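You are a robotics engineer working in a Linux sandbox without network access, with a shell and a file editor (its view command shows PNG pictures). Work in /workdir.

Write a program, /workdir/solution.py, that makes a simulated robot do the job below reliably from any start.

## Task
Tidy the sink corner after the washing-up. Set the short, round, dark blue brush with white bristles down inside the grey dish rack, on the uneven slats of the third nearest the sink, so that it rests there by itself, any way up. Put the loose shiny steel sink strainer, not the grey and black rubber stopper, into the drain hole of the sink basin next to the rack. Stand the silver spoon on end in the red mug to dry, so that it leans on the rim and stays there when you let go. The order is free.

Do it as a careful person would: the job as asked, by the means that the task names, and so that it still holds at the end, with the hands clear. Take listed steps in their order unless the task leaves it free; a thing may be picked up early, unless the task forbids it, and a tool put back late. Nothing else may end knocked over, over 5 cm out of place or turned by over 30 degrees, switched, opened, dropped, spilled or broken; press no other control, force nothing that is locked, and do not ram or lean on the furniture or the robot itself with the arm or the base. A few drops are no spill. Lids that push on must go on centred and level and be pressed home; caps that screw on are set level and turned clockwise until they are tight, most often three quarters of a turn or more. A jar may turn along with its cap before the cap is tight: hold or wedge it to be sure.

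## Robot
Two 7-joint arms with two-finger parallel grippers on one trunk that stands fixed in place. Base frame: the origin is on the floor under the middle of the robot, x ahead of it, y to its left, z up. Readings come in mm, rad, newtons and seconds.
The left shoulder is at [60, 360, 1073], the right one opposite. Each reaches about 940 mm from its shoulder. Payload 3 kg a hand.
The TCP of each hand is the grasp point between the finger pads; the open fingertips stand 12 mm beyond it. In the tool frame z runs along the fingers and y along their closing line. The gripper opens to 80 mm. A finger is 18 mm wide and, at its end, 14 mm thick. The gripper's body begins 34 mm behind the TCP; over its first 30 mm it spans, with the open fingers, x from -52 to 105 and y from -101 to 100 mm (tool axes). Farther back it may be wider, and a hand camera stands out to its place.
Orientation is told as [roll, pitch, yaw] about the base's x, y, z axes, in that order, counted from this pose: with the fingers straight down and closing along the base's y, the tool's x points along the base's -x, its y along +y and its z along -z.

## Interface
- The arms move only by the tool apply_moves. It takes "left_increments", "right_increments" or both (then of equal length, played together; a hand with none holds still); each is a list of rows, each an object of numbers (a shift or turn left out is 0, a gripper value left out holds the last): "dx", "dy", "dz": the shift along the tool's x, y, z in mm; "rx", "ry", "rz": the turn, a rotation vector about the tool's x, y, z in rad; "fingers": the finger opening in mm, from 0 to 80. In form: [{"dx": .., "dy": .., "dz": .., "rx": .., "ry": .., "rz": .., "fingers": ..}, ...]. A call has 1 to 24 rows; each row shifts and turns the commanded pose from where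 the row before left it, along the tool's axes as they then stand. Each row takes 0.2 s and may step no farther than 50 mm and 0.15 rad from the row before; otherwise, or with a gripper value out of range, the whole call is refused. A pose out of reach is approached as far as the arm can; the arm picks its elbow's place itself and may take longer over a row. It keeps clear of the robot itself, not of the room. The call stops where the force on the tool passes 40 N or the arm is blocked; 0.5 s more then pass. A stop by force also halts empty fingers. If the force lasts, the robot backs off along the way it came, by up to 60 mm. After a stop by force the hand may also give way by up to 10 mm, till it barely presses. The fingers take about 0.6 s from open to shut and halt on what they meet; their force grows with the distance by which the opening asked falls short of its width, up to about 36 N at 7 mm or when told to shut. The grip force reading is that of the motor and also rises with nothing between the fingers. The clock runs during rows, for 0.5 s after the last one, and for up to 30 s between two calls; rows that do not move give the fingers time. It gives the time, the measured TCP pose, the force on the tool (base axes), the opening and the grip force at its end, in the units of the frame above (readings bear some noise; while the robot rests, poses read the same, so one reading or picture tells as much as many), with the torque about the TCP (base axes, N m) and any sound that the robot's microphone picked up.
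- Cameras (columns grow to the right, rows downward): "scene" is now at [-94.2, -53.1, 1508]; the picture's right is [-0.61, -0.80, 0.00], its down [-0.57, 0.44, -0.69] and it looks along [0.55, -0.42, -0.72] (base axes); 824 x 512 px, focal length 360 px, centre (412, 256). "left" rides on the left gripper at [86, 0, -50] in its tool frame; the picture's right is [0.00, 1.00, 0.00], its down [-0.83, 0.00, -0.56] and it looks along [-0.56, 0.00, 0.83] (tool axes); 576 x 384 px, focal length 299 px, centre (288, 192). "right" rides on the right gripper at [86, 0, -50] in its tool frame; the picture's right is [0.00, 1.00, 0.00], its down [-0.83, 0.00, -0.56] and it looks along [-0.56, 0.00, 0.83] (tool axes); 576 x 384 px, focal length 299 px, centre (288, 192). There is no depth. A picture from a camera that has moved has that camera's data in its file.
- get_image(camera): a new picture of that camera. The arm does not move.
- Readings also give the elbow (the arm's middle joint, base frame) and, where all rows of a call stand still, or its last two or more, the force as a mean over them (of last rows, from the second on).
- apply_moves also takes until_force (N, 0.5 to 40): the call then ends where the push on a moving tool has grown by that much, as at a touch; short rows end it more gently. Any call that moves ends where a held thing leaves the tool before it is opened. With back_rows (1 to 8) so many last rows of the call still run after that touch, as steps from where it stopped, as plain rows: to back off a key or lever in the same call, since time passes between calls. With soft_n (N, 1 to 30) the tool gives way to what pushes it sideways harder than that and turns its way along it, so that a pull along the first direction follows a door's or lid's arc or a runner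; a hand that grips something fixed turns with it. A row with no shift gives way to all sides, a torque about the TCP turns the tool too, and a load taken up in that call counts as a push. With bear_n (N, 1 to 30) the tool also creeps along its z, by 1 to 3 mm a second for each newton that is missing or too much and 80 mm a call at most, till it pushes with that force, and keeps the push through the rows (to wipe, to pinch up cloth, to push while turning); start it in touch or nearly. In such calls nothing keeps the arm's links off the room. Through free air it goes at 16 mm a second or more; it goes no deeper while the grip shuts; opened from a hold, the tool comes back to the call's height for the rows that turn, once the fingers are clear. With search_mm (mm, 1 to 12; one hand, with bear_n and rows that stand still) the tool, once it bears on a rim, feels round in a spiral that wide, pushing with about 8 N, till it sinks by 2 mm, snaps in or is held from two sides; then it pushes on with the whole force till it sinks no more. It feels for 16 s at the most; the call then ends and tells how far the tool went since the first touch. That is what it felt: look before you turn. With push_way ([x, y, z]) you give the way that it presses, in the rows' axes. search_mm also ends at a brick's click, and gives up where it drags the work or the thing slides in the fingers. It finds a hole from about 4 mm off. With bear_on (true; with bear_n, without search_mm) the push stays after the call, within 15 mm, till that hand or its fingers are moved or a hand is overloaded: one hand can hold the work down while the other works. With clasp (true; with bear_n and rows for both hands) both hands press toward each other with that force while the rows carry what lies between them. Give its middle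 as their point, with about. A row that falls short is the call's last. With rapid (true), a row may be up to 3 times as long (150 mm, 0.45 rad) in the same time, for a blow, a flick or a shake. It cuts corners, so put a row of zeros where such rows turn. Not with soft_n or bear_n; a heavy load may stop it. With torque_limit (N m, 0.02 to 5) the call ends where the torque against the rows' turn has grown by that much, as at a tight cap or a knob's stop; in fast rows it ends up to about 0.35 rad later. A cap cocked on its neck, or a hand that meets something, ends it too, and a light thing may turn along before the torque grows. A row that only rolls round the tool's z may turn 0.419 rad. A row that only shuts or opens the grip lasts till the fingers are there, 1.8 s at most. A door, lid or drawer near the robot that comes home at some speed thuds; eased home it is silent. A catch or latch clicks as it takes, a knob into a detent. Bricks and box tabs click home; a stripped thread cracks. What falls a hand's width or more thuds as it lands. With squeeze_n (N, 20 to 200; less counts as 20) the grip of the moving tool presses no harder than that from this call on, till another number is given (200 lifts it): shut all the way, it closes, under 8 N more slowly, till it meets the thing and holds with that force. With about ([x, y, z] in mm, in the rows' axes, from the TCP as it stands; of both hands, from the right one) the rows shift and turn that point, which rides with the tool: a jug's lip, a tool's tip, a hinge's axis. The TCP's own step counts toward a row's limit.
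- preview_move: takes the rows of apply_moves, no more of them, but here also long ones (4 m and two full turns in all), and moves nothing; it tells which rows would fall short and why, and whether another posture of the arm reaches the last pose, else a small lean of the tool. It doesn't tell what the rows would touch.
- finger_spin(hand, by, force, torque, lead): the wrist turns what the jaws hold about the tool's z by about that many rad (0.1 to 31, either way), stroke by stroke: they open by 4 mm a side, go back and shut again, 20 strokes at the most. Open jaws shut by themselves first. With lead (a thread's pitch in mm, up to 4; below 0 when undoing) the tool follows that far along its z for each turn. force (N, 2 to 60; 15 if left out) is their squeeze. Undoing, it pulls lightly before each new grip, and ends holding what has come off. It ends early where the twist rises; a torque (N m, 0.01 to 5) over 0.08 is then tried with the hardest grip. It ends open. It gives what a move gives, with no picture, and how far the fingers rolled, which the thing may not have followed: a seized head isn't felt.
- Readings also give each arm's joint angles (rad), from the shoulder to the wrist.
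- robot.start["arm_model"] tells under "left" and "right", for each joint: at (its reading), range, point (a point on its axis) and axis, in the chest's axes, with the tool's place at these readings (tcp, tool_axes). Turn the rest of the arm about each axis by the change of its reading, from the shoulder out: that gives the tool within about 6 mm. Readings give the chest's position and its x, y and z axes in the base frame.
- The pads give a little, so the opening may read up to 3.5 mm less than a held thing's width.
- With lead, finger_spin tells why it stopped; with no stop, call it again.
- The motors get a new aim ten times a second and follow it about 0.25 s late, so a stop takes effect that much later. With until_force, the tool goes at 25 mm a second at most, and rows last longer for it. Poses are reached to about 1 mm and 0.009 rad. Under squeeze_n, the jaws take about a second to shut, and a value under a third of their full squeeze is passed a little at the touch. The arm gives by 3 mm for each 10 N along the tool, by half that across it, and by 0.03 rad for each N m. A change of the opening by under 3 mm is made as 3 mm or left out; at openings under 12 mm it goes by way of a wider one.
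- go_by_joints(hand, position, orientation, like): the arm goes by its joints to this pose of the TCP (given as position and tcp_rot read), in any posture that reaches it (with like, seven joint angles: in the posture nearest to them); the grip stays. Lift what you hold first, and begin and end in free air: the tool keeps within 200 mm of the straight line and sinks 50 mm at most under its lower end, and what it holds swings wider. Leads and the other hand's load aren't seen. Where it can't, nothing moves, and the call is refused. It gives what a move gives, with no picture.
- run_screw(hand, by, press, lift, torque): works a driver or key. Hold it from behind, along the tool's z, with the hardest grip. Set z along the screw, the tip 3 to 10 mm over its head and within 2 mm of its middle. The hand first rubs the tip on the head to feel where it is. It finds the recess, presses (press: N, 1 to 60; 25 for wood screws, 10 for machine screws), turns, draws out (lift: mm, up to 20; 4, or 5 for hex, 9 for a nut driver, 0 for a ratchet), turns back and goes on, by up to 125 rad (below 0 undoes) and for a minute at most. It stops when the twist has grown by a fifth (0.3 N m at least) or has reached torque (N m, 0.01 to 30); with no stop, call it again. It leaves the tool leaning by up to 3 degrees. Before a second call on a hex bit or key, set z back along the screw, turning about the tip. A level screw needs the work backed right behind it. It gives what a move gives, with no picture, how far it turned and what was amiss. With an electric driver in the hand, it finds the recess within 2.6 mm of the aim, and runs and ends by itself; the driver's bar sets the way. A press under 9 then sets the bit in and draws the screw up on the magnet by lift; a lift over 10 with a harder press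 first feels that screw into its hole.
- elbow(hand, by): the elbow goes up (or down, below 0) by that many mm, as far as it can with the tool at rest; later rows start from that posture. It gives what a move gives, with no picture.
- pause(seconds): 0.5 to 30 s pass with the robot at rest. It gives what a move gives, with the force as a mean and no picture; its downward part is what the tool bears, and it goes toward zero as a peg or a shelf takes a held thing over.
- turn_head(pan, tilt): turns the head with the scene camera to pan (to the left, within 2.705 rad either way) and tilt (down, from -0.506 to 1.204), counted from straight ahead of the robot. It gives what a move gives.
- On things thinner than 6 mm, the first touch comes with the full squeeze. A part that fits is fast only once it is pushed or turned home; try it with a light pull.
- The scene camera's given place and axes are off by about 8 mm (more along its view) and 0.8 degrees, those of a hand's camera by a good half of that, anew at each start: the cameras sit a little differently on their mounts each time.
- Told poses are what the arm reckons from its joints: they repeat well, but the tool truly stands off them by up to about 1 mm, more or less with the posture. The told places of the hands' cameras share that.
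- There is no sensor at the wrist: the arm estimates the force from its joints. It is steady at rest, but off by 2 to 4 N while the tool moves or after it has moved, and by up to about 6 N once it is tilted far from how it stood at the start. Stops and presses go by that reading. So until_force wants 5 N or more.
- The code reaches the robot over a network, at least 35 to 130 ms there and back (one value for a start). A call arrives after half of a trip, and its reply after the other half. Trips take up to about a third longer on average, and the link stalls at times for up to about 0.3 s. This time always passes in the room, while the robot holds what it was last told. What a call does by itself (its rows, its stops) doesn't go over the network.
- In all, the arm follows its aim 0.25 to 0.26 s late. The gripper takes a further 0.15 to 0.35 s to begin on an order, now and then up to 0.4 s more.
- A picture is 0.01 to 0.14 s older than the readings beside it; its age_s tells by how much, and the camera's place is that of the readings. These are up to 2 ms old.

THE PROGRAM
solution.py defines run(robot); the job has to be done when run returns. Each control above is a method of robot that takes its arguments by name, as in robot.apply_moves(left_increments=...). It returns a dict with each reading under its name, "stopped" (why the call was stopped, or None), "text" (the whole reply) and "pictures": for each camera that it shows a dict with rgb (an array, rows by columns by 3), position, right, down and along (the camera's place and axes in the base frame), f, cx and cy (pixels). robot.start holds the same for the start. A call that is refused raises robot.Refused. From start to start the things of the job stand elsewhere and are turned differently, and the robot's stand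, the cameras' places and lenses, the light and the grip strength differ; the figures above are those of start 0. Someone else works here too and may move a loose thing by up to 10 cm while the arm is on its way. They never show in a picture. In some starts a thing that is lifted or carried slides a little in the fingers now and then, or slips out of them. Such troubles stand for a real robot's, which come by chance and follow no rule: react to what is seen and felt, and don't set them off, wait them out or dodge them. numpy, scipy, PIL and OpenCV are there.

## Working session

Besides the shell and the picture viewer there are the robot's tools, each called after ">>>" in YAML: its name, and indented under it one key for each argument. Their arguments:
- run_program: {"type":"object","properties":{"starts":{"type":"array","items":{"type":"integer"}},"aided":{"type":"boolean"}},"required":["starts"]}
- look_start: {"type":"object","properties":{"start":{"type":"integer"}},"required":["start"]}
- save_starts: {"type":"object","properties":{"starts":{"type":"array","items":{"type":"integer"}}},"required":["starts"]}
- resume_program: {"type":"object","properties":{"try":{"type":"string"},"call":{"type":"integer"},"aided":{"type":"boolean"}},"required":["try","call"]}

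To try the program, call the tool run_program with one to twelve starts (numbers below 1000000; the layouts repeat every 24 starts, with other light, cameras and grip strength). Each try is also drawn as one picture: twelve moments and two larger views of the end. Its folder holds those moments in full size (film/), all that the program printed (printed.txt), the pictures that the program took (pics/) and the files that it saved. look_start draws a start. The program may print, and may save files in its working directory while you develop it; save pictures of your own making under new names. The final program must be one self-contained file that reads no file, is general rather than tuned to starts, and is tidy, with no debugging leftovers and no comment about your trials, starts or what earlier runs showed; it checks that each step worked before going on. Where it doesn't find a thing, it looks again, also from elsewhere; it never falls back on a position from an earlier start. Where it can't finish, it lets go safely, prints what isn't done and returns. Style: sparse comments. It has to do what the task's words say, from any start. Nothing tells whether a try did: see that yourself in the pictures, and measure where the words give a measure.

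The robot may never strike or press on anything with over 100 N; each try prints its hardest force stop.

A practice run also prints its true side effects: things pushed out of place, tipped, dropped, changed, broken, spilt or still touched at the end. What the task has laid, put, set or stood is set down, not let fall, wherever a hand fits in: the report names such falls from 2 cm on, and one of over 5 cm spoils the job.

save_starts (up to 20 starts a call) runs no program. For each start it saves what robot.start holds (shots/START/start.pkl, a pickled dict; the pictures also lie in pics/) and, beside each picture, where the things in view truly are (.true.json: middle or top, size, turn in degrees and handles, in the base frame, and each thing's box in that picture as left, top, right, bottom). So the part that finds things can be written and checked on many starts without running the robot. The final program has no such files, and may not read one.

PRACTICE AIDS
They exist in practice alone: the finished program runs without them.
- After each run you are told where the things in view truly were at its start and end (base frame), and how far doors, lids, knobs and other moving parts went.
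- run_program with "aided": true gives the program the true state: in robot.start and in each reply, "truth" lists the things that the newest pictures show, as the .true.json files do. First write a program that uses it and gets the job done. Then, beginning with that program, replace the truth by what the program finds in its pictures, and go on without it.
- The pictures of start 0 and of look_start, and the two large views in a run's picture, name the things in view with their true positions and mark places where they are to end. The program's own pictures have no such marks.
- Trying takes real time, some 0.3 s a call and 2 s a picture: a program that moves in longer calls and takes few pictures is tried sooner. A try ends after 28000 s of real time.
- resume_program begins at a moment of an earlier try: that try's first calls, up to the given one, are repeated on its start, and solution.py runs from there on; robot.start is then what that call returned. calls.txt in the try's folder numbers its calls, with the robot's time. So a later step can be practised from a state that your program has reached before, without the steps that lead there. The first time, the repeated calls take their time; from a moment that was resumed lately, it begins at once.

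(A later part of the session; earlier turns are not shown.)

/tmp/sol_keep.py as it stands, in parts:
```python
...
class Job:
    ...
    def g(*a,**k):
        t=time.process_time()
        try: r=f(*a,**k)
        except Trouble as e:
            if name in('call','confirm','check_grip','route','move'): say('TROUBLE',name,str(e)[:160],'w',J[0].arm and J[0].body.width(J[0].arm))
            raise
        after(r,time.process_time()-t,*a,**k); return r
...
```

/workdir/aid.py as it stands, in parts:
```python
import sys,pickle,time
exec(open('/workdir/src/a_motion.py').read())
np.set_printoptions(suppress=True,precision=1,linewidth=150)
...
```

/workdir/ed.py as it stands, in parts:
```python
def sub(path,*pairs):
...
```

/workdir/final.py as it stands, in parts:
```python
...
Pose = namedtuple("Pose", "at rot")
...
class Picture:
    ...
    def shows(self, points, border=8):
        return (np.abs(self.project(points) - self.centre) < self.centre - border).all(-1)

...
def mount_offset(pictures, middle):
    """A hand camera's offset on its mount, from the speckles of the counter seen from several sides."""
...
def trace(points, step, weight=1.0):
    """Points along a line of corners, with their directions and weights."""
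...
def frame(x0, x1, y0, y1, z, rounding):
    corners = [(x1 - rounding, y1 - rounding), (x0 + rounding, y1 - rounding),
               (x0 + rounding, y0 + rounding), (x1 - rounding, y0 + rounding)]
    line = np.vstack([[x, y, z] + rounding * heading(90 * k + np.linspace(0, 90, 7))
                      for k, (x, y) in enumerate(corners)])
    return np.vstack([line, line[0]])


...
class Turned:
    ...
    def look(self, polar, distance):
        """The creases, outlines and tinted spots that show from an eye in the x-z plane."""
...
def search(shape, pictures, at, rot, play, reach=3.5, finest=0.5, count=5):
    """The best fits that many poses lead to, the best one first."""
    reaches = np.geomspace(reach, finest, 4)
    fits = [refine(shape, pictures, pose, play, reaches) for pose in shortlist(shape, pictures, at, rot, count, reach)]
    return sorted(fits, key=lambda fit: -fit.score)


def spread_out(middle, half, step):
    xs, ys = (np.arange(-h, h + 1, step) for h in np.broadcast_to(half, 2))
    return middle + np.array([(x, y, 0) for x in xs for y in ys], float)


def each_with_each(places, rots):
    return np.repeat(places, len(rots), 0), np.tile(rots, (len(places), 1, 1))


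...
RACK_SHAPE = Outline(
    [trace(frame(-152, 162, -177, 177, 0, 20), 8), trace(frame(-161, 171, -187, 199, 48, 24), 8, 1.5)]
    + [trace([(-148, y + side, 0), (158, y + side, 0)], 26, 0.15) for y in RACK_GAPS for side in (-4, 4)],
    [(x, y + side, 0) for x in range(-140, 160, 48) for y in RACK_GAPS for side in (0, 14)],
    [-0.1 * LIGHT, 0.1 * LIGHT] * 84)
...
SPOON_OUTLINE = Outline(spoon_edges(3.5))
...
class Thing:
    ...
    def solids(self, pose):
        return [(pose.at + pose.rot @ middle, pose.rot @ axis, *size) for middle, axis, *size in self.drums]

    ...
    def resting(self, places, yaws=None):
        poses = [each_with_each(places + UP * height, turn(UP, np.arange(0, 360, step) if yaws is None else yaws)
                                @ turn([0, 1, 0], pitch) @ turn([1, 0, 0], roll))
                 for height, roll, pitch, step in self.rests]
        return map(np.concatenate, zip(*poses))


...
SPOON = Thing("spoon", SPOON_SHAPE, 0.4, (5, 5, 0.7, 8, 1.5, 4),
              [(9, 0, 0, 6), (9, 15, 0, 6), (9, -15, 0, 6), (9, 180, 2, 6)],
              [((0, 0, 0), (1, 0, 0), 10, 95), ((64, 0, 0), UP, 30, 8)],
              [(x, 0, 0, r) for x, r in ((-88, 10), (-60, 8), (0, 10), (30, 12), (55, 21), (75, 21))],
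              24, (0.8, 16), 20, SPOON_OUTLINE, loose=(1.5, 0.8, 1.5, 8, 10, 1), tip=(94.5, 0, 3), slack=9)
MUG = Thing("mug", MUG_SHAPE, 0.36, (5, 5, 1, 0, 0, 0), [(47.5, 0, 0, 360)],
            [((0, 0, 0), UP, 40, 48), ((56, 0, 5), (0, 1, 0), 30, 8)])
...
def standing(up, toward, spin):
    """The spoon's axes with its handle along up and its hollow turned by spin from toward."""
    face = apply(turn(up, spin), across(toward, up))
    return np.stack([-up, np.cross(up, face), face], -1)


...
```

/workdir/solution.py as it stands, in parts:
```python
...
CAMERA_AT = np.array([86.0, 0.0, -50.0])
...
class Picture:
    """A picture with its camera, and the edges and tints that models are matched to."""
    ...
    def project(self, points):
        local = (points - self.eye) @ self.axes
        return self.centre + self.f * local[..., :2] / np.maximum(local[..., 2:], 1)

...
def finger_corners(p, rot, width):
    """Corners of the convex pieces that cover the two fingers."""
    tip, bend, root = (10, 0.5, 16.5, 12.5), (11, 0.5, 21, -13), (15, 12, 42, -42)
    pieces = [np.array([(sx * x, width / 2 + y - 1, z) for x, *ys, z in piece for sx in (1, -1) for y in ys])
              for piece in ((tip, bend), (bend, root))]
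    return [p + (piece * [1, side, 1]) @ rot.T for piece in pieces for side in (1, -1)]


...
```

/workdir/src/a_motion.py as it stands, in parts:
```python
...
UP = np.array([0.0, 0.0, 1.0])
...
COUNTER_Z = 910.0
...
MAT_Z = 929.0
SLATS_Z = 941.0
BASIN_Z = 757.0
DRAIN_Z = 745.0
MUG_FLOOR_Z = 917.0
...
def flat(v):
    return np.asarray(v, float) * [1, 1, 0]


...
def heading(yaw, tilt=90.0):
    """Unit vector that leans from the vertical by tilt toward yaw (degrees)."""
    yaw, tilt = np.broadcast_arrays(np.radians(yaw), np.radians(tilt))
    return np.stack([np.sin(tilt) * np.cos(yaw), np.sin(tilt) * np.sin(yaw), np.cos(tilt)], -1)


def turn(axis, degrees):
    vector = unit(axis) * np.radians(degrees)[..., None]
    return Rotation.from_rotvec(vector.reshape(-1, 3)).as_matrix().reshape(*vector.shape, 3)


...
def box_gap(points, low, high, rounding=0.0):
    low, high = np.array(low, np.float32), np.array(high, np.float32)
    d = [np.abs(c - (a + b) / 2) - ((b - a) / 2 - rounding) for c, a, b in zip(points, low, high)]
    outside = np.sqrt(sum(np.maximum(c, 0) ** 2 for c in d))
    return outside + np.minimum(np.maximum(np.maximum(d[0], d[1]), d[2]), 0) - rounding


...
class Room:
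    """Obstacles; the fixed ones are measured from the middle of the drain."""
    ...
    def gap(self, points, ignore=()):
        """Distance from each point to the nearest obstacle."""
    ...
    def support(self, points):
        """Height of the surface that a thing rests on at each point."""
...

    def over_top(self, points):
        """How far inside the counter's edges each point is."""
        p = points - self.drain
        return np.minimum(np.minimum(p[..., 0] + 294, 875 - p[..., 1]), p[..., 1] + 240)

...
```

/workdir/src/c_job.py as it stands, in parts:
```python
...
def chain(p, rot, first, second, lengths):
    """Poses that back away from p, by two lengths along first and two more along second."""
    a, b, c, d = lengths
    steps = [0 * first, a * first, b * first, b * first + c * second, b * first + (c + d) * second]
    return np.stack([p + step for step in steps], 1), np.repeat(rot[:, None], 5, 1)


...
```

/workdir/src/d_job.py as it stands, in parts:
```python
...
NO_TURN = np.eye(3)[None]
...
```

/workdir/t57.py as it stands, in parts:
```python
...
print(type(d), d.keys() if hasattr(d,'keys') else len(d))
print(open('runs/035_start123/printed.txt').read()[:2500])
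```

```bash
cd /workdir && for k in "twisted" "spoon has slipped" "strainer has slipped" "brush has slipped" "not found" "Not done"; do echo "== $k"; grep -c "$k" runs/0[3-6]*/printed.txt | grep -v ":0" | sed 's/runs\///; s/\/printed.txt//; s/_start/_/' | tr '\n' ' '; echo; done; ls runs | grep -c "^0[3-6]"; sed -n 1,22p src/things.py; cat inject_drop.py inject_spoon.py inject_only.py; cat devlog.py
```

```text
== twisted
031_114:1 034_124:1 036_123:1 043_165:1 060_1062:2 
== spoon has slipped
034_123:2 034_125:1 036_115:2 036_123:2 041_128:4 041_129:3 041_130:4 041_131:3 041_133:3 041_135:3 042_158:1 043_163:1 044_1013:1 044_1016:2 045_1025:3 045_1026:1 054_1034:1 054_1035:1 054_1037:1 054_1043:2 055_1054:1 060_1060:1 060_1062:2 
== strainer has slipped
032_101:1 032_102:4 032_107:2 032_111:1 033_100:2 033_101:2 033_102:1 033_107:6 033_110:4 033_119:2 043_163:1 045_1026:1 045_1030:1 053_184:1 054_1033:1 060_1062:2 
== brush has slipped

== not found
032_101:3 032_102:4 032_107:4 032_111:4 033_101:4 033_119:4 036_100:1 060_1062:1 
== Not done
032_100:1 032_101:1 032_102:1 032_107:1 032_110:1 032_111:1 033_101:1 033_119:1 034_123:1 036_100:1 036_116:1 036_123:1 060_1062:1 
151


# ---------------------------------------------------------------- the kitchen and its things

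KITCHEN_SHAPE = Outline(
    [trace([(343, -600, 105), (343, 885, 105), (343, 885, 0), (-294, 875, 0), (-294, -600, 0)], 20, 0.7),
     trace([(343, 700, 0), (343, 885, 0)], 20),
     trace(frame(-242, 290, -620, 250, 2, 30)[7:21], 20), trace(frame(-200, 190, -180, 195, 0, 60), 20),
     trace(ring(60, -152), 12), trace(ring(43, -155), 12)],
    [(343, y, 75) for y in range(-180, 860, 60)] + [(243, -189, z) for z in range(60, 300, 20)],
    [-0.3 * LIGHT] * 30)
DRAIN_SHAPE = Outline(
    [trace(ring(r, z), 5) for r, z in ((63.5, 14.5), (57.5, 14.5), (43, 10.5), (24, -16.5), (4, -17.5))])
DRAIN_PROFILE = (24, 43, 43.1, 46, 58, 64), (728, 742, 755.5, 759, 759.5, BASIN_Z)
RACK_GAPS = -154.4 + 28.15 * np.arange(12)
RACK_SHAPE = Outline(
    [trace(frame(-152, 162, -177, 177, 0, 20), 8), trace(frame(-161, 171, -187, 199, 48, 24), 8, 1.5)]
    + [trace([(-148, y + side, 0), (158, y + side, 0)], 26, 0.15) for y in RACK_GAPS for side in (-4, 4)],
    [(x, y + side, 0) for x in range(-140, 160, 48) for y in RACK_GAPS for side in (0, 14)],
    [-0.1 * LIGHT, 0.1 * LIGHT] * 84)
BRUSH_SHAPE = Turned(
    [(0, -55, 0, BLUE), (10, -53.5, 0, BLUE), (16.5, -50, 0, BLUE), (19, -44.5, 0), (19, -41.5, 0.5, BLUE),
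Job.spoon=lambda s:True
import os
DROPS=[4]; R2=np.random.default_rng(int(time.time()*1000)%2**31)
_str=Job.strainer
def drop(s):
    body,arm,held=s.body,s.arm,s.load.held
    tgt=s.room.drain+[R2.uniform(-40,90),R2.uniform(-40,60),R2.uniform(880,960)]; want=R2.uniform(60,150)
    def build(x):
        yaw,lean,roll=x.T[:3]; rot=turn(UP,yaw)@turn([0,1,0],lean)@turn(UP,roll)@TOOL_DOWN
        return (tgt+x[:,3:]-rot@held.at)[:,None],rot[:,None],((angle(rot@held.rot[:,2],UP)-want)/10)**2+(x[:,3:]**2).sum(1)/900
    plan=body.choose(arm,[(-180,180),(0,85),(-180,180),(-50,50),(-50,50),(-50,50)],build,80,margin=25)
    if plan is None: return
    body.travel(arm,plan.q); s.check_grip(); p,rot=body.pose(arm)
    say('DROP from',p+rot@held.at-s.room.drain,angle(rot@held.rot[:,2],UP).round())
    body.grip(arm,80); body.call('pause',seconds=3); body.grip(arm,0); s.check_grip()
def strainer(s):
    if not s.load and DROPS[0]>0:
        pose=s.find(STRAINER); t=TR['basket strainer']; say('RESTS',np.array(t['centre'])-s.room.drain,t['tilt'],'fit',pose.at-s.room.drain,angle(pose.rot[:,2],UP).round(),round(pose.score,2))
        if pose.rot[2,2]>-0.5 and pose.at[2]>741:
            s.pick(STRAINER,strainer_grasp(s.body,s.arm,pose)); DROPS[0]-=1; drop(s); return False
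    return _str(s)
Job.strainer=strainer
_att=Job.attempt
Job.attempt=lambda s,step:_att(s,step) or (not s.load and DROPS[0]<3 and _att(s,step))
Job.brush=lambda s:True; Job.strainer=lambda s:True
FORCE=[(20,-25,27),(15,5,-32),(-55,52,0),(10,-45,-15),(20,0,0)]
_best=Job.best_spoon_grasp
def best(s,spoon,mug):
    while FORCE:
        f=FORCE.pop(0); opts=[]
        for sg in (1,-1):
          for arm,flip in itertools.product(s.body.arms.values(),(1,-1)):
            ch=s.body.choose
            s.body.choose=lambda arm,b,*a,**k:ch(arm,[(v-1,v+1) for v in (f[0],f[1],f[2]*sg)],*a,**k)
            g=spoon_grasp(s.body,arm,spoon,flip,True); del s.body.choose
            if g:
                p,rot=g.poses[0]; d=spoon_in_the_open(s.body,arm,Pose(rot.T@(spoon.at-p),rot.T@spoon.rot),g)
                if d: opts.append((g.cost+d.cost,g,d))
        if opts:
            o=min(opts,key=lambda o:o[0]); say('FORCED',o[1].arm.side,o[1].x,round(o[1].cost),o[2].x,round(o[2].cost)); return o[1:]
    return _best(s,spoon,mug)
Job.best_spoon_grasp=best
Job.brush=lambda s:True; Job.strainer=lambda s:True

# ---- development logging
import pickle,time,traceback
np.set_printoptions(suppress=True,precision=1,linewidth=170)
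LOG=[]; HOPS=[]; TR={}; J=[]; OUT=open('dev.txt','w')
def say(*a): print(f"{J[0].body.state['t']:.0f}" if J else '',*a,file=OUT,flush=True)
NAMES={'brush':'palm brush','strainer':'basket strainer','spoon':'spoon','mug':'mug','stopper':'disposer stopper'}
def true(th):
    name=NAMES[th.name]
    if name not in TR: return None
    t=TR[name]; C=np.array(t['centre'])
    if name=='palm brush':
        a=heading(t['yaw']-90) if 60<t['tilt']<120 else UP*(-1 if t['tilt']<60 else 1)
        bt=TR.get('brush soap button')
        if bt and 40<np.linalg.norm(C-bt['centre'])<55: a=unit(C-bt['centre'])
        return Pose(C,aim(UP,a))
    if name=='basket strainer': return Pose(C,aim(UP,unit(np.array(t['handles'][0])-C)))
    if name=='mug': return Pose(C-18.5*heading(t['yaw']),turn(UP,t['yaw']))
    if name=='spoon':
        x=unit(C-t['handles'][0]); return Pose(C,aim(np.array([1.,0,0]),x))
    return Pose(C,np.eye(3))
def err(th,p):
    T=true(th)
    if T is None: return ''
    k=0 if th in (SPOON,MUG) else 2
    return f"err {p.at-T.at} {angle(p.rot[:,k],T.rot[:,k]):.0f}d"
def wrap(owner,name,after):
    f=getattr(owner,name) if not isinstance(owner,dict) else owner[name]
    def g(*a,**k):
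        t=time.process_time()
        try: r=f(*a,**k)
        except Trouble as e:
            if name in('call','confirm','check_grip','route','move'): say('TROUBLE',name,str(e)[:160],'w',J[0].arm and J[0].body.width(J[0].arm))
            raise
        after(r,time.process_time()-t,*a,**k); return r
    g.__name__=name
    if isinstance(owner,dict): owner[name]=g
    else: setattr(owner,name,g)
def truth(r):
    if 'truth' in r: TR.update({t['name']+('' if 'centre' in t else '_top'):t for t in r['truth']})
def a_call(r,t,s,control,**k):
    truth(r)
    if control=='go_by_joints':
        q=np.array(r[k['hand']+'_joint angles']); HOPS.append((s.state['t'],k['like'],q))
        if np.abs(q-k['like']).max()>0.15 and abs(q[1])>.2 or np.abs(q-k['like'])[[1,3,4,5,6]].max()>.14: say('DEVIATES',np.round(k['like'],2).tolist(),np.round(q-k['like'],2).tolist())
    if 'leant' in r.get('text',''): say('LEANT',[l for l in r['text'].splitlines() if 'leant' in l])
    if r.get('stopped') and ('until_force' not in k or 'limit' in r['stopped']): say('stopped',control,r['stopped'][:150])
wrap(Body,'call',a_call)
def a_pic(r,t,s,cam):
    st=[f.name for f in traceback.extract_stack() if f.name not in('g','picture','view','views','run','attempt','<module>','_run')][-4:]
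    r.index=len(LOG)
    LOG.append(dict(tag=' '.join(st[:-1]),cam=cam,pic=r.data,mount=s.mounts.get(cam,np.zeros(6)),known=dict(TR),state={k:v for k,v in s.body.state.items() if k.startswith(('left_','right_','t')) and k not in('truth','text')},load=J[0].load and (J[0].load.thing.name,tuple(J[0].load.held)),places={t.name:tuple(p[:2]) for t,p in J[0].places.items()},drain=J[0].room and J[0].room.drain))
wrap(Eyes,'picture',a_pic)
wrap(Eyes,'calibrate',lambda r,t,s,arm:say('mount',arm.side,len(r),s.mounts[arm.side]))
wrap(Job,'find_kitchen',lambda r,t,s:say('kitchen',s.room.drain))
def a_search(r,t,shape,P,*a,**k):
    for n in ('KITCHEN','DRAIN','RACK'):
        if shape is globals()[n+'_SHAPE']: say(n,[p.index for p in P],r[0].at,round(r[0].score,2),[round(float(f.score),2) for f in r if np.linalg.norm(f.at-r[0].at)>(40 if n[0]=='K' else 8)][:1],f'{t:.1f}s')
wrap(globals(),'search',a_search)
wrap(Job,'seek',lambda r,t,s,th,P,m,h:say('seek',th.name,[p.index for p in P],(r.at-s.room.drain).round(),'tilt',angle(r.rot[:,2],UP).round(),round(r.score,2),err(th,r),f'{t:.1f}s'))
def a_refine(r,t,shape,P,pose,spread,reaches,*a):
    if tuple(reaches)==(1.5,.8): say('  confirm',P[0].index,round(r.score,2),np.linalg.norm(r.at-pose.at).round(1))
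wrap(globals(),'refine',a_refine)
for n in ('confirm','check_grip'): wrap(Job,n,lambda *a,**k:0)
def a_move(r,t,s,arm,poses,step,**k):
    r=bool(s.state['stopped'])
    if 'bear_n' in k or 'until_force' in k and s.state['stopped']: say('  move',k,s.pose(arm)[0]-poses[-1][0],s.state[arm.side+'_wrist_force'],s.state['stopped'] and s.state['stopped'][:30])
    if not len(poses): return
    p,R=s.pose(arm); a=np.degrees(Rotation.from_matrix(R.T@poses[-1][1]).magnitude()); d=p-poses[-1][0]
    if (not r and (np.linalg.norm(d)>3 or a>2)) or (r and (np.linalg.norm(d[:2])>6 or a>3)): say('  STRAYS',r,d,round(a,1),np.round(s.joints(arm),2).tolist())
wrap(Body,'move',a_move)
ROUTES=[]
def a_route(r,t,s,arm,goal):
    ROUTES.append((s.state['t'],arm.side,tuple(r),s.width(arm),arm.load.copy()))
    if r[1].min()<17 or t>3: say('  ROUTE',r[1][[0,-1]],r[1].min().round(),f'{t:.1f}s')
wrap(Body,'route',a_route)
for n in ('brush_grasp','brush_set_down','strainer_grasp','strainer_set_down','spoon_grasp','spoon_set_down','pin_grasp','strainer_tip_back'):
    wrap(globals(),n,lambda r,t,b,arm,*a,n=n,**k:say(' ',n,arm.side[0],*((r.x[:4],'gap',round(r.gap,1),'cost',round(r.cost,1)) if r else ['NONE']),k or ''))
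wrap(globals(),'spoon_slide',lambda r,t,b,arm,*a:say('  spoon_slide',arm.side[0],*((r[0].x,'gap',round(r[0].gap,1),'cost',round(r[0].cost,1)) if r else ['NONE'])))
wrap(Job,'slide',lambda r,t,s,spoon,c:say('  SLID' if r else '  no slide',np.round(c),s.places[SPOON].at-s.room.drain,err(SPOON,s.places[SPOON])))
def a_load(r,t,s):
    th,h=s.load.thing,s.load.held; p,R=s.body.pose(s.arm); say('  load',len(LOG)-1,'CHANGED' if r else '',h.at,'w',s.body.width(s.arm),err(th,Pose(p+R@h.at,R@h.rot)) if th.loose else '')
wrap(Job,'check_load',a_load)
wrap(Job,'lower',lambda r,t,s,*a:say('  lowered',round(r,1),'w',s.body.width(s.arm)))
wrap(Job,'feel_for_hole',lambda r,t,s,plan:say('  FELT',s.body.pose(s.arm)[0]-plan.poses[0][0]))
wrap(Job,'mug_seen_by_head',lambda r,t,s,P:say('  head',P.index,r.at-s.places[MUG].at,round(r.score,2)))
_init=Job.__init__
def init(s,robot):
    if 'scene' not in robot.start.get('pictures',{}): robot.start['pictures']=robot.get_image(camera='scene')['pictures']
    _init(s,robot); J[:]=[s]; truth(robot.start)
Job.__init__=init
_run=run
def run(robot):
    try: _run(robot)
    finally:
        say('end'); pickle.dump(dict(log=LOG,hops=HOPS,routes=ROUTES,D=J[0].room and J[0].room.drain),open('log.pkl','wb'))
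```

```bash
cd /workdir && for r in 031_start114 034_start124 036_start123 043_start165; do echo "== $r"; cat runs/$r/printed.txt; grep -n "spoon\|load\|TROUBLE" runs/$r/dev.txt | sed -n '/spoon_grasp/,$p' | grep -v "set_down\|spoon_grasp [rl] NONE" | cut -c1-170 | head -22; done; cat lg.py | head -40; cat off.py | head -30
```

```text
== 031_start114
spoon: the fingers missed the spoon
spoon: the spoon has twisted between the fingers
Done.
18:74   spoon_grasp r [ 19. -24. -26.] gap 6.7 cost 19.6 
19:74   spoon_in_the_open r [-180.5  480.8    6.4] gap 6.7 cost 1.8 
20:74   spoon_grasp r [ 19. -24. -26.] gap 6.7 cost 11.8 
21:74   spoon_in_the_open r [-178.6  480.7    6.3] gap 6.7 cost 2.1 
22:74   spoon_grasp l [ 19. -24. -26.] gap 6.7 cost 19.5 
23:74   spoon_in_the_open l [-178.6  478.4  -23.9] gap 6.7 cost 1.8 
24:74   spoon_grasp l [ 19. -24. -26.] gap 6.7 cost 11.6 
25:74   spoon_in_the_open l [-188.4  499.7   -2. ] gap 6.7 cost 2.3 
29:103   load 19  [-13.8  -0.   25.6] w 5.5 err [2.3 0.8 0.9] 1d
32:124 seek spoon [20, 21] [-180.  481.  919.] tilt 14.0 0.49 err [-0.7  2.  -0.4] 0d 2.5s
35:138   spoon_grasp r [ 15.   4. -31.] gap 3.1 cost 30.3 
36:138   spoon_in_the_open r [-179.1  482.1    0.6] gap 3.1 cost 8.7 
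37:138   spoon_grasp r [ 15.   4. -31.] gap 3.1 cost 22.5 
38:138   spoon_in_the_open r [-180.7  482.4  -15.6] gap 3.1 cost 9.0 
39:138   spoon_grasp l [ 14.2   4.1 -31. ] gap 3.4 cost 30.5 
40:138   spoon_in_the_open l [-179.8  481.7  -23.9] gap 3.1 cost 9.1 
41:138   spoon_grasp l [ 14.8   4.  -31. ] gap 3.2 cost 22.2 
42:138   spoon_in_the_open l [-179.3  481.4    1.9] gap 3.1 cost 8.8 
52:185 seek spoon [30, 31] [-173.  475.  919.] tilt 16.0 0.39 err [ 2.3 -2.1 -0.3] 2d 1.4s
54:197 seek spoon [30, 31, 32, 33] [-170.  480.  920.] tilt 157.0 0.41 err [4.5 2.6 0.6] 6d 4.9s
73:215   spoon_grasp r [20.7  1.  -0. ] gap 7.1 cost 18.5 
74:215   spoon_in_the_open r [-171.8  479.8  -22.5] gap 11.1 cost 1.2 
== 034_start124
spoon: the spoon is not where it was
spoon: the spoon has twisted between the fingers
Done.
43:250   spoon_grasp r [-24.1  15.7  -6.6] gap 6.4 cost 17.8 
45:250   spoon_grasp r [-23.8  15.8  -6.5] gap 6.5 cost 9.9 
47:250   spoon_grasp l [-25.5   9.1  -5. ] gap 7.1 cost 19.4 
49:250   spoon_grasp l [-23.9  15.8  -6.5] gap 6.5 cost 9.2 
54:276 TROUBLE confirm the spoon is not where it was w 23.7
57:284 seek spoon [44, 45] [-220.  508.  919.] tilt 15.0 0.6 err [ 0.6  0.6 -0. ] 2d 2.5s
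60:299   spoon_grasp r [-32.1  30.   -0.1] gap 8.0 cost 9.4 
62:299   spoon_grasp r [-31.7  31.8   0. ] gap 12.4 cost 1.4 
64:299   spoon_grasp l [-32.1  30.2   0.4] gap 7.7 cost 9.3 
66:299   spoon_grasp l [-31.9  31.8  -0. ] gap 12.4 cost 0.8 
70:323   load 51 CHANGED [21.5 -0.6 24.8] w 2.3 err [ 4.7 -0.3 12.7] 14d
73:342 seek spoon [52, 53] [-231.  496.  919.] tilt 1.0 0.55 err [ 0.1 -0.2 -0.1] 2d 1.3s
76:356   spoon_grasp r [-32.1  30.1   0.1] gap 7.9 cost 9.4 
78:356   spoon_grasp r [-32.   31.9  -0. ] gap 12.4 cost 1.4 
80:356   spoon_grasp l [-31.9  30.1  -0. ] gap 7.9 cost 9.2 
82:356   spoon_grasp l [-31.9  31.7  -0.1] gap 12.4 cost 0.8 
86:377   load 59  [27.  -0.  25.5] w 9.4 err [-0.3  0.4  0.9] 1d
88:385   load 60  [27.  -0.  25.5] w 9.4 err [-0.9 -0.4  0.5] 1d
90:387   load 62  [27.  -0.  25.5] w 9.4 err [-0.9 -0.7  0.7] 1d
94:409 seek spoon [64, 65] [-225.  332.  996.] tilt 59.0 0.49 err [-1.2 -0.8 -0.2] 1d 1.0s
== 036_start123
spoon: the spoon has slipped out of the fingers
spoon: the spoon has twisted between the fingers
spoon: stopped (right hand): the held thing left the tool; the commanded pose is now the measured one
spoon: the spoon has slipped out of the fingers
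Not done: the spoon is not in the mug.
35:163   spoon_grasp r [-21.3   2.5   0.2] gap 7.1 cost 15.0 
38:163   spoon_grasp l [-21.4   2.4   0.1] gap 7.1 cost 15.3 
40:163   spoon_rake r NONE
41:163   spoon_grasp r [-14.2 -23.9   2. ] gap 8.0 cost 10.5 
42:163   spoon_in_the_open r [-201.6  554.1  -78. ] gap 12.4 cost 2.6 
43:163   spoon_grasp r [-16.3   5.2  -0.1] gap 8.0 cost 1.3 
44:163   spoon_in_the_open r [-195.9  511.6   79.8] gap 11.4 cost 2.3 
45:163   spoon_rake l NONE
46:163   spoon_grasp l [-18.1 -25.7  -0.4] gap 8.0 cost 10.6 
47:163   spoon_in_the_open l [-196.5  517.9   79.3] gap 12.4 cost 2.6 
48:163   spoon_grasp l [-18.5   3.6  -0.1] gap 8.0 cost 1.6 
49:163   spoon_in_the_open l [-206.   557.6  -73.8] gap 11.3 cost 2.9 
52:202   load 33  [16.1  0.   6.9] w 7.5 err [-1.2 -1.1 -0.2] 4d
56:223 seek spoon [34, 35] [-194.  509.  919.] tilt 166.0 0.45 err [ 1.2 -2.9  0.4] 4d 2.5s
59:237   spoon_grasp r [-31.9  30.5   2.7] gap 8.1 cost 10.1 
61:237   spoon_grasp r [-31.9  31.7   0.1] gap 12.4 cost 0.8 
63:237   spoon_grasp l [-32.   30.1  -0.6] gap 8.1 cost 9.6 
65:237   spoon_grasp l [-32.2  32.5  -0.5] gap 12.5 cost 1.6 
70:260 TROUBLE move stopped in row 1 (right hand): the held thing left the tool; the commanded pose is now the measured one w 0.0
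71:263 TROUBLE check_grip the spoon has slipped out of the fingers w 24.1
73:270 seek spoon [41, 42] [-212.  521.  919.] tilt 16.0 0.63 err [-0.6 -0.1 -0.4] 1d 1.5s
76:282   spoon_grasp r [-32.   30.    0.1] gap 8.0 cost 9.2 
== 043_start165
spoon: the spoon is not where it was
spoon: the spoon has twisted between the fingers
Done.
47:256   spoon_grasp r [-26.6  13.    3.1] gap 7.4 cost 15.0 
49:256   spoon_grasp r [-27.2  12.8   3.2] gap 7.4 cost 7.1 
51:256   spoon_grasp l [-27.3  12.7   3.2] gap 7.5 cost 15.2 
53:256   spoon_grasp l [-27.   13.1   3.4] gap 7.5 cost 6.8 
58:285 TROUBLE confirm the spoon is not where it was w 24.2
60:295 seek spoon [44, 45] [-174.  549.  920.] tilt 6.0 0.5 err [ 0.9 -0.1  0.6] 1d 3.5s
62:305 seek spoon [44, 45, 46, 47] [-175.  549.  919.] tilt 14.0 0.53 err [-0.3 -0.2  0.4] 1d 5.5s
65:320   spoon_grasp r [-23.   14.2  -4.5] gap 6.7 cost 17.1 
67:320   spoon_grasp r [-22.9  14.2  -4.5] gap 6.8 cost 9.3 
69:320   spoon_grasp l [-22.9  14.   -4.5] gap 6.8 cost 17.1 
71:320   spoon_grasp l [-23.1  14.2  -4.6] gap 6.7 cost 8.6 
76:344   load 53  [23.2 -0.  14.2] w 8.4 err [0.1 0.8 0.2] 2d
79:355   load 54  [23.2 -0.  14.2] w 8.4 err [0.3 1.4 0.1] 2d
81:357   load 56 CHANGED [24.1 -1.5 16.4] w 8.4 err [ 0.4 -0.6 -2.2] 7d
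86:384 seek spoon [58, 59] [-188.  537.  919.] tilt 14.0 0.56 err [-0.1 -1.3 -0.2] 0d 3.0s
89:398   spoon_grasp r [-21.9   7.5  -2.9] gap 6.9 cost 20.3 
91:398   spoon_grasp r [-28.8  21.1  -1.6] gap 7.7 cost 3.2 
93:398   spoon_grasp l [-21.7   7.6  -2.9] gap 6.9 cost 20.2 
95:398   spoon_grasp l [-28.3  21.5  -1.6] gap 7.7 cost 2.6 
100:424   load 65  [26.4  0.  18.9] w 8.8 err [ 0.2 -0.7 -0.5] 1d
102:433   load 66 CHANGED [28.   0.9 21.2] w 8.8 err [ 0.1  0.3 -2.4] 4d
105:439   load 68  [28.   0.9 21.2] w 8.8 err [-0.6 -0.1 -2.4] 3d
import pickle,numpy as np,cv2,sys
def log(run): return pickle.load(open(f'/workdir/runs/{run}/log.pkl','rb'))
def tile(items,cols=4,scale=.75,out='/tmp/a.png'):
    ims=[]
    for im,txt,flip in items:
        im=np.ascontiguousarray(im[::-1,::-1,::-1] if flip else im[:,:,::-1]); im=cv2.resize(im,(int(576*scale),int(384*scale)),interpolation=cv2.INTER_AREA)
        cv2.putText(im,txt,(4,14),0,.45,(0,255,0),1); ims.append(im)
    while len(ims)%cols: ims.append(ims[0]*0)
    cv2.imwrite(out,np.vstack([np.hstack(ims[i:i+cols]) for i in range(0,len(ims),cols)]))
def pick(run,*words):
    return [(np.asarray(e['pic']['rgb']),f"{run[4:]} {i} {e['tag']} w{e['state'].get(e['cam']+'_gripper_width','')}",e['cam']!='scene') for i,e in enumerate(log(run)['log']) if any(w in e['tag'] for w in words)]
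exec(open('/workdir/aid2.py').read())
class Fake: pass
def body(D=(509,-349),s=7):
    f=Fake(); f.start=pickle.load(open(f'/workdir/shots/{s}/start.pkl','rb')); b=Body(f)
    b.state['left_joint angles']=[-0.093, -0.815, -0.405, 2.388, -0.29, 1.529, -0.15]
    b.state['right_joint angles']=[0.086, -0.9, 0.026, 2.5, 0.017, 1.538, 0.105]
    b.room=Room([*D,0]); return b
STANDS=[(559,-549),(509,-499),(559,-199),(509,-599),(659,-299),(609,-349),(509,-349),(509,-549),(559,-399),(509,-449),(559,-499),(659,-399)]
```

```bash
cd /workdir && cp -r src src_060 && cp solution.py solution_060.py && cat runs/060_start1062/pics/410_right.json; echo; cat aid2.py | head -20; cat > rp.py <<'EOF'
import json,sys,time,pickle,glob
exec(''.join(open(f'/workdir/src/{n}.py').read() for n in ('a_motion','b_vision','things','c_job','d_job')))
np.set_printoptions(suppress=True,precision=1,linewidth=170)
def data(run,name):
    d=json.load(open(f'/workdir/runs/{run}/pics/{name}.json'))
    d['rgb']=cv2.imread(f'/workdir/runs/{run}/pics/{name}.png')[:,:,::-1]
    return d
def load(run,name,mount=np.zeros(6),width=80):
    d=data(run,name); d['position']=np.array(d['position'])
    pic=Picture(d,mount)
    rot=pic.told@np.array([[0,1,0],[-.83,0,-.56],[-.56,0,.83]]); rot=Rotation.from_matrix(rot).as_matrix()
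    pic.fingers=finger_corners(d['position']-rot@CAMERA_AT,rot,width)
    return pic
def draw(pic,pts,col=(0,255,0),im=None,s=2):
    if im is None: im=cv2.resize(np.ascontiguousarray(pic.data['rgb'][:,:,::-1]),None,fx=s,fy=s,interpolation=cv2.INTER_CUBIC)
    for u,v in pic.project(np.asarray(pts,float))*s:
        if abs(u)<5000 and abs(v)<5000: cv2.circle(im,(int(u),int(v)),1,col,-1)
    return im
EOF
```

```text
{"position": [439.1, -195.4, 1117.6], "right": [-0.9422, 0.1895, 0.2762], "down": [0.3042, 0.8293, 0.4687], "along": [-0.1402, 0.5257, -0.839], "f": 298.7, "cx": 288.0, "cy": 192.0, "age_s": 0.138}
import sys,pickle,time
for f in ('a_motion','things_aid','c_job'): exec(open(f'/workdir/src_aided/{f}.py').read())
np.set_printoptions(suppress=True,precision=1,linewidth=150)
class Job:
    def __init__(s,robot):
        s.body=b=Body(robot); s.T={}; s.log=[]; s.poses={}; s.up(robot.start); s.R,s.L=b.arms['right'],b.arms['left']
        b.room=Room(s.T['basket drain hole_top']['top']); s.D=b.room.drain
    def up(s,r):
        T={t['name']+('' if 'centre' in t else '_top'):t for t in r['truth']}; s.T.update(T); return T
    def shot(s,cam,tag):
        r=s.body.call('get_image',camera=cam); T=s.up(r)
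        s.log.append(dict(tag=tag,cam=cam,pic=r['pictures'][cam],truth=T,known=dict(s.T),state={k:v for k,v in s.body.state.items() if k.startswith(('left_','right_'))}))
    def true(s,th):
        t=s.T[th.name]; C=np.array(t['centre'])
        if th is BRUSH:
            a=heading(t['yaw']-90) if 60<t['tilt']<120 else UP*(-1 if t['tilt']<60 else 1)
            bt=s.T.get('brush soap button')
            if bt and 40<np.linalg.norm(C-bt['centre'])<55: a=unit(C-bt['centre'])
            elif 60<t['tilt']<120 and a[1]>0: a=heading(t['yaw']+90)
            return Pose(C,aim(UP,a))
```

```bash
cd /workdir && cat > t70.py <<'EOF'
exec(open('rp.py').read())
run='060_start1062'
room=Room([508,-499,0])
P=[load(run,n+'_right') for n in ('012','014','018')]
m=mount_offset(P,room.drain+[-160,480,COUNTER_Z]); print(m)
pickle.dump(m,open('/tmp/m1062.pkl','wb'))
Q=[load(run,n+'_right',m) for n in ('037','039')]
poses=each_with_each(spread_out(room.rack+UP*SLATS_Z,51,3),NO_TURN)
f=search(RACK_SHAPE,Q,*poses,(2,2,1,0,0,1),2,count=8)[0]; print(f.at,f.score,room.rack)
room.rack=flat(f.at)
ims=[]
for n in ('410','414','402','039'):
    p=load(run,n+'_right',m)
    im=draw(p,trace(frame(-161,171,-187,199,48,24),4)[0]+f.at)
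    im=draw(p,trace([(-161,-190,60),(-161,200,60)],4)[0]+f.at,(255,0,0),im)
    ims.append(im[::-1,::-1])
cv2.imwrite('/tmp/a.png',np.vstack([np.hstack(ims[:2]),np.hstack(ims[2:])])[::1,::1])
EOF
python t70.py && python -c "
import cv2; im=cv2.imread('/tmp/a.png'); cv2.imwrite('/tmp/a.png',cv2.resize(im,None,fx=.7,fy=.7,interpolation=cv2.INTER_AREA))"
```

```text
[ 2.5  2.6 -1.6 -0.4 -1.2  3.1]
[614.4 -38.9 940.8] 0.42946015609705696 [613. -38.   0.]
```

View /tmp/a.png

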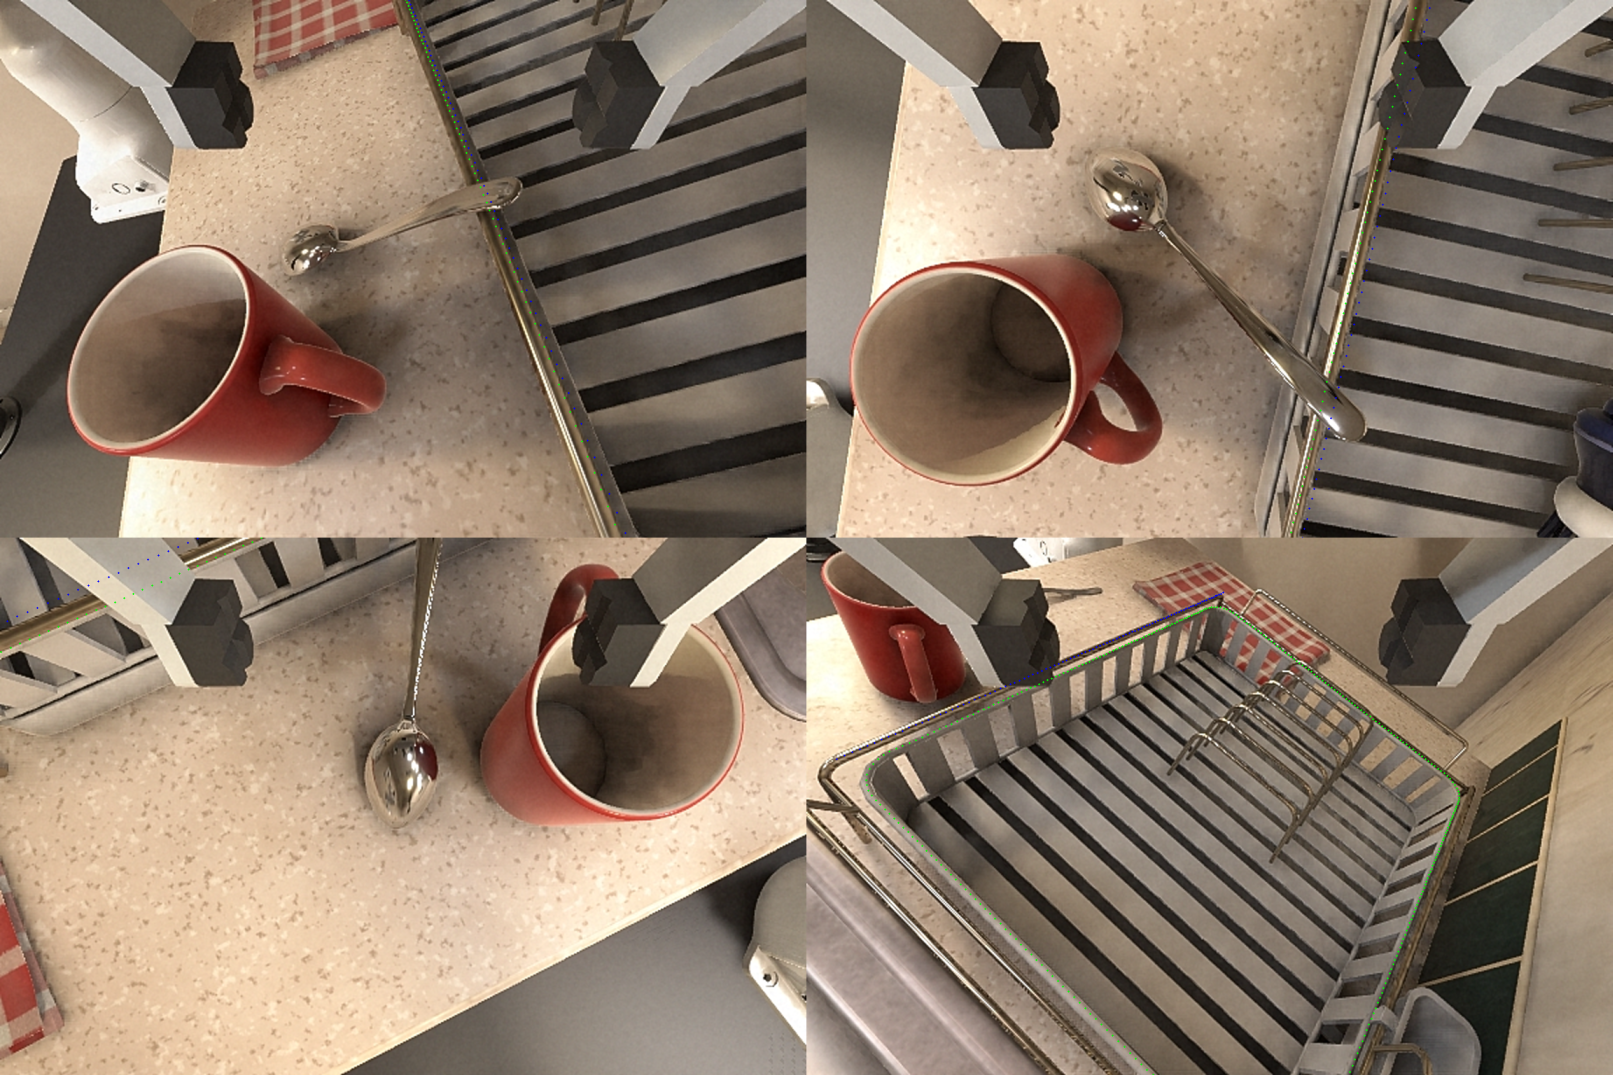

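```bash
cd /workdir && cat > /tmp/e2.py <<'EOF'
from ed import sub
sub('src/a_motion.py', ('''    def over_top(self, points):
''', '''    def skyline(self, points):
        """Height of what a long thing can lean on at each point."""
        rack = box_gap(np.moveaxis(points - self.rack, -1, 0), (-168, -195, -2000), (170, 225, 2000))
        heights = np.where((rack < 0) & (rack > -14), RAIL_Z, self.support(points))
        for middle, axis, radius, half_length in itertools.chain(*self.things.values()):
            if axis[2] > 0.99:
                inside = np.linalg.norm(flat(points - middle), axis=-1) < radius
                heights = np.maximum(heights, inside * (middle[2] + half_length))
        return heights

    def over_top(self, points):
'''), ('SLATS_Z = 941.0\n', 'SLATS_Z = 941.0\nRAIL_Z = 1000.0\n'))
EOF
cat > t71.py <<'EOF'
exec(open('rp.py').read())
run='060_start1062'
room=Room([508,-499,0]); room.rack=np.array([614.4,-38.9,0]); m=pickle.load(open('/tmp/m1062.pkl','rb'))
mug=Pose(np.array([323,-116,957.5]),turn(UP,-23.)); room.things[MUG]=MUG.solids(mug)
def skyline(room,points,mug):
    rack = box_gap(np.moveaxis(points - room.rack, -1, 0), (-168, -195, -2000), (170, 225, 2000))
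    return np.select([np.linalg.norm(flat(points-mug.at),axis=-1)<40,(rack < 0) & (rack > -14)],[1005,1000], room.support(points))
def propped(room,feet,mug):
    runs,poses=np.arange(20,188,4.),[]
    for yaw in range(0,360,3):
        rise=skyline(room,feet[:,None]+np.outer(runs,heading(yaw)),mug)-feet[:,2:]
        slope=np.degrees(np.arctan2(np.minimum(rise,np.sqrt(189**2-runs**2)),runs)).max(1)
        leans=(slope>8)&(slope<72)
        up=heading(yaw,90-slope[leans])
        for end,spin in itertools.product((1,-1),(0,180)):
            poses.append((feet[leans]+2*UP+94.5*up,standing(end*up,UP,spin+0*up[:,0])@turn([0,1,0],3.6)))
    return map(np.concatenate,zip(*poses))
names=[f.split('/')[-1][:3] for f in sorted(glob.glob(f'runs/{run}/pics/*_right.png'))]
names=[n for n in names if n>='402']
true=np.array([394,-65,960.])
ims=[]
for a,b in list(zip(names[::2],names[1::2]))[:9]:
    P=[load(run,n+'_right',m) for n in (a,b)]
    if not any(p.shows(true) for p in P): continue
    middle=true+[-20,15,0]
    places=spread_out(middle,114,6); places[:,2]=room.support(places)
    free=(room.over_top(places)>0)&(room.gap(places+25*UP,ignore=[SPOON])>3)
    t=time.time(); f0=search(SPOON.shape,P,*SPOON.resting(places[free]),SPOON.play)[0]; t1=time.time()
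    at,rot=propped(room,places[free],mug); t2=time.time()
    for shape in (SPOON.shape,SPOON_OUTLINE):
        fs=search(shape,P,at,rot,(4,4,4,20,3,3)); f=fs[0]; t3=time.time()
        print(a,b,'flat',round(f0.score,2),f0.at,'| n',len(at),f.at-true,'x',f.rot[:,0]*100,'z',f.rot[:,2]*100,[round(float(g.score),2) for g in fs],np.diff([t,t1,t2,t3]))
    if len(ims)<6: ims+=[draw(p,f.at+SPOON_OUTLINE.look.points@f.rot.T,s=1)[::-1,::-1] for p in P]
cv2.imwrite('/tmp/a.png',np.vstack([np.hstack(ims[i:i+2]) for i in (0,2,4)]))
EOF
python t71.py
```

```text
402 405 flat 0.34 [406.1 -72.5 919.5] | n 216008 [-0.4 -0.2  1.9] x [-72.   47.5 -50.5] z [ 47.3 -19.6 -85.9] [0.46, 0.44, 0.44, 0.26, 0.25] [1.8 0.9 1.1]
402 405 flat 0.34 [406.1 -72.5 919.5] | n 216008 [-0.8  0.2  0.2] x [-73.6  48.7 -47. ] z [ 39.1 -26.1 -88.3] [0.34, 0.27, 0.24, 0.23, 0.13] [1.8 0.9 2. ]
410 414 flat 0.25 [422.6 -36.8 919.6] | n 216008 [-0.1  0.  -0.5] x [-73.4  48.6 -47.4] z [ 39.6 -26.1 -88. ] [0.38, 0.31, 0.3, 0.28, 0.23] [1.4 0.8 1.1]
410 414 flat 0.25 [422.6 -36.8 919.6] | n 216008 [-0.2  0.1 -0.7] x [-73.6  48.5 -47.2] z [ 39.  -26.7 -88.1] [0.26, 0.25, 0.24, 0.22, 0.18] [1.4 0.8 1.8]
418 420 flat 0.26 [431.8 -45.  919. ] | n 216008 [-0.7  0.9 -2.6] x [-74.   48.  -47.2] z [ 37.8 -28.4 -88.1] [0.36, 0.28, 0.28, 0.25, 0.25] [1.5 0.9 1. ]
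418 420 flat 0.26 [431.8 -45.  919. ] | n 216008 [-0.6  0.9 -2.5] x [-74.   47.9 -47.3] z [ 38.7 -27.1 -88.1] [0.25, 0.2, 0.19, 0.19, 0.17] [1.5 0.9 1.6]
423 426 flat 0.4 [414.5 -67.6 920. ] | n 216008 [-2.5  1.5  0.6] x [-71.2  47.4 -51.9] z [ 40.8 -32.2 -85.4] [0.43, 0.41, 0.36, 0.28, 0.27] [1.5 1.  1. ]
423 426 flat 0.4 [414.5 -67.6 920. ] | n 216008 [-0.7  1.3 -1.6] x [-73.7  47.2 -48.4] z [ 39.1 -28.6 -87.5] [0.31, 0.3, 0.29, 0.19, 0.18] [1.5 1.  1.6]
429 432 flat 0.31 [393.4 -87.3 918.4] | n 216008 [-0.9 -0.4  1.3] x [-71.   47.5 -52. ] z [ 50.9 -16.4 -84.5] [0.42, 0.4, 0.31, 0.27, 0.27] [1.7 0.9 1.3]
429 432 flat 0.31 [393.4 -87.3 918.4] | n 216008 [ 47.3 -17.9  39.6] x [-37.2 -11.7 -92.1] z [-68.3 -63.8  35.7] [0.31, 0.31, 0.24, 0.24, 0.14] [1.7 0.9 2. ]
434 438 flat 0.35 [393.4 -75.3 919.1] | n 216008 [-0.2  0.4 -0.1] x [-72.4  46.7 -50.8] z [ 45.  -23.8 -86.1] [0.46, 0.4, 0.31, 0.28, 0.27] [1.3 0.7 0.8]
434 438 flat 0.35 [393.4 -75.3 919.1] | n 216008 [-0.3  0.5  0.1] x [-72.2  46.5 -51.3] z [ 45.2 -24.5 -85.8] [0.32, 0.26, 0.17, 0.17, 0.14] [1.3 0.7 1.4]
440 443 flat 0.27 [492.7 -71.4 951.6] | n 216008 [ 0.   0.3 -1. ] x [-73.8  48.  -47.4] z [ 39.8 -25.8 -88. ] [0.42, 0.36, 0.27, 0.26, 0.22] [1.6 1.  1.3]
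440 443 flat 0.27 [492.7 -71.4 951.6] | n 216008 [ 0.   0.3 -1.4] x [-73.9  48.2 -47.1] z [ 40.  -24.9 -88.2] [0.3, 0.29, 0.24, 0.24, 0.14] [1.6 1.  2.1]
447 450 flat 0.25 [466.8  53.5 949.4] | n 216008 [ 0.4 -0.  -2.1] x [-74.   48.3 -46.7] z [ 38.6 -26.4 -88.4] [0.42, 0.31, 0.27, 0.26, 0.23] [2.  0.9 1.2]
447 450 flat 0.25 [466.8  53.5 949.4] | n 216008 [ 0.5 -0.  -2. ] x [-74.   48.2 -47. ] z [ 39.3 -25.7 -88.3] [0.3, 0.26, 0.22, 0.22, 0.18] [2.  0.9 1.9]
452 454 flat 0.29 [470.   55.3 950.6] | n 216008 [ 0.9 -1.2  2. ] x [-68.1  41.2 -60.6] z [-42.4  45.2  78.4] [0.38, 0.36, 0.28, 0.27, 0.22] [1.3 0.7 0.8]
452 454 flat 0.29 [470.   55.3 950.6] | n 216008 [43.1 92.8 73.2] x [ 46.5   2.9 -88.5] z [-88.5   5.3 -46.3] [0.26, 0.25, 0.25, 0.25, 0.13] [1.3 0.7 1.4]
```

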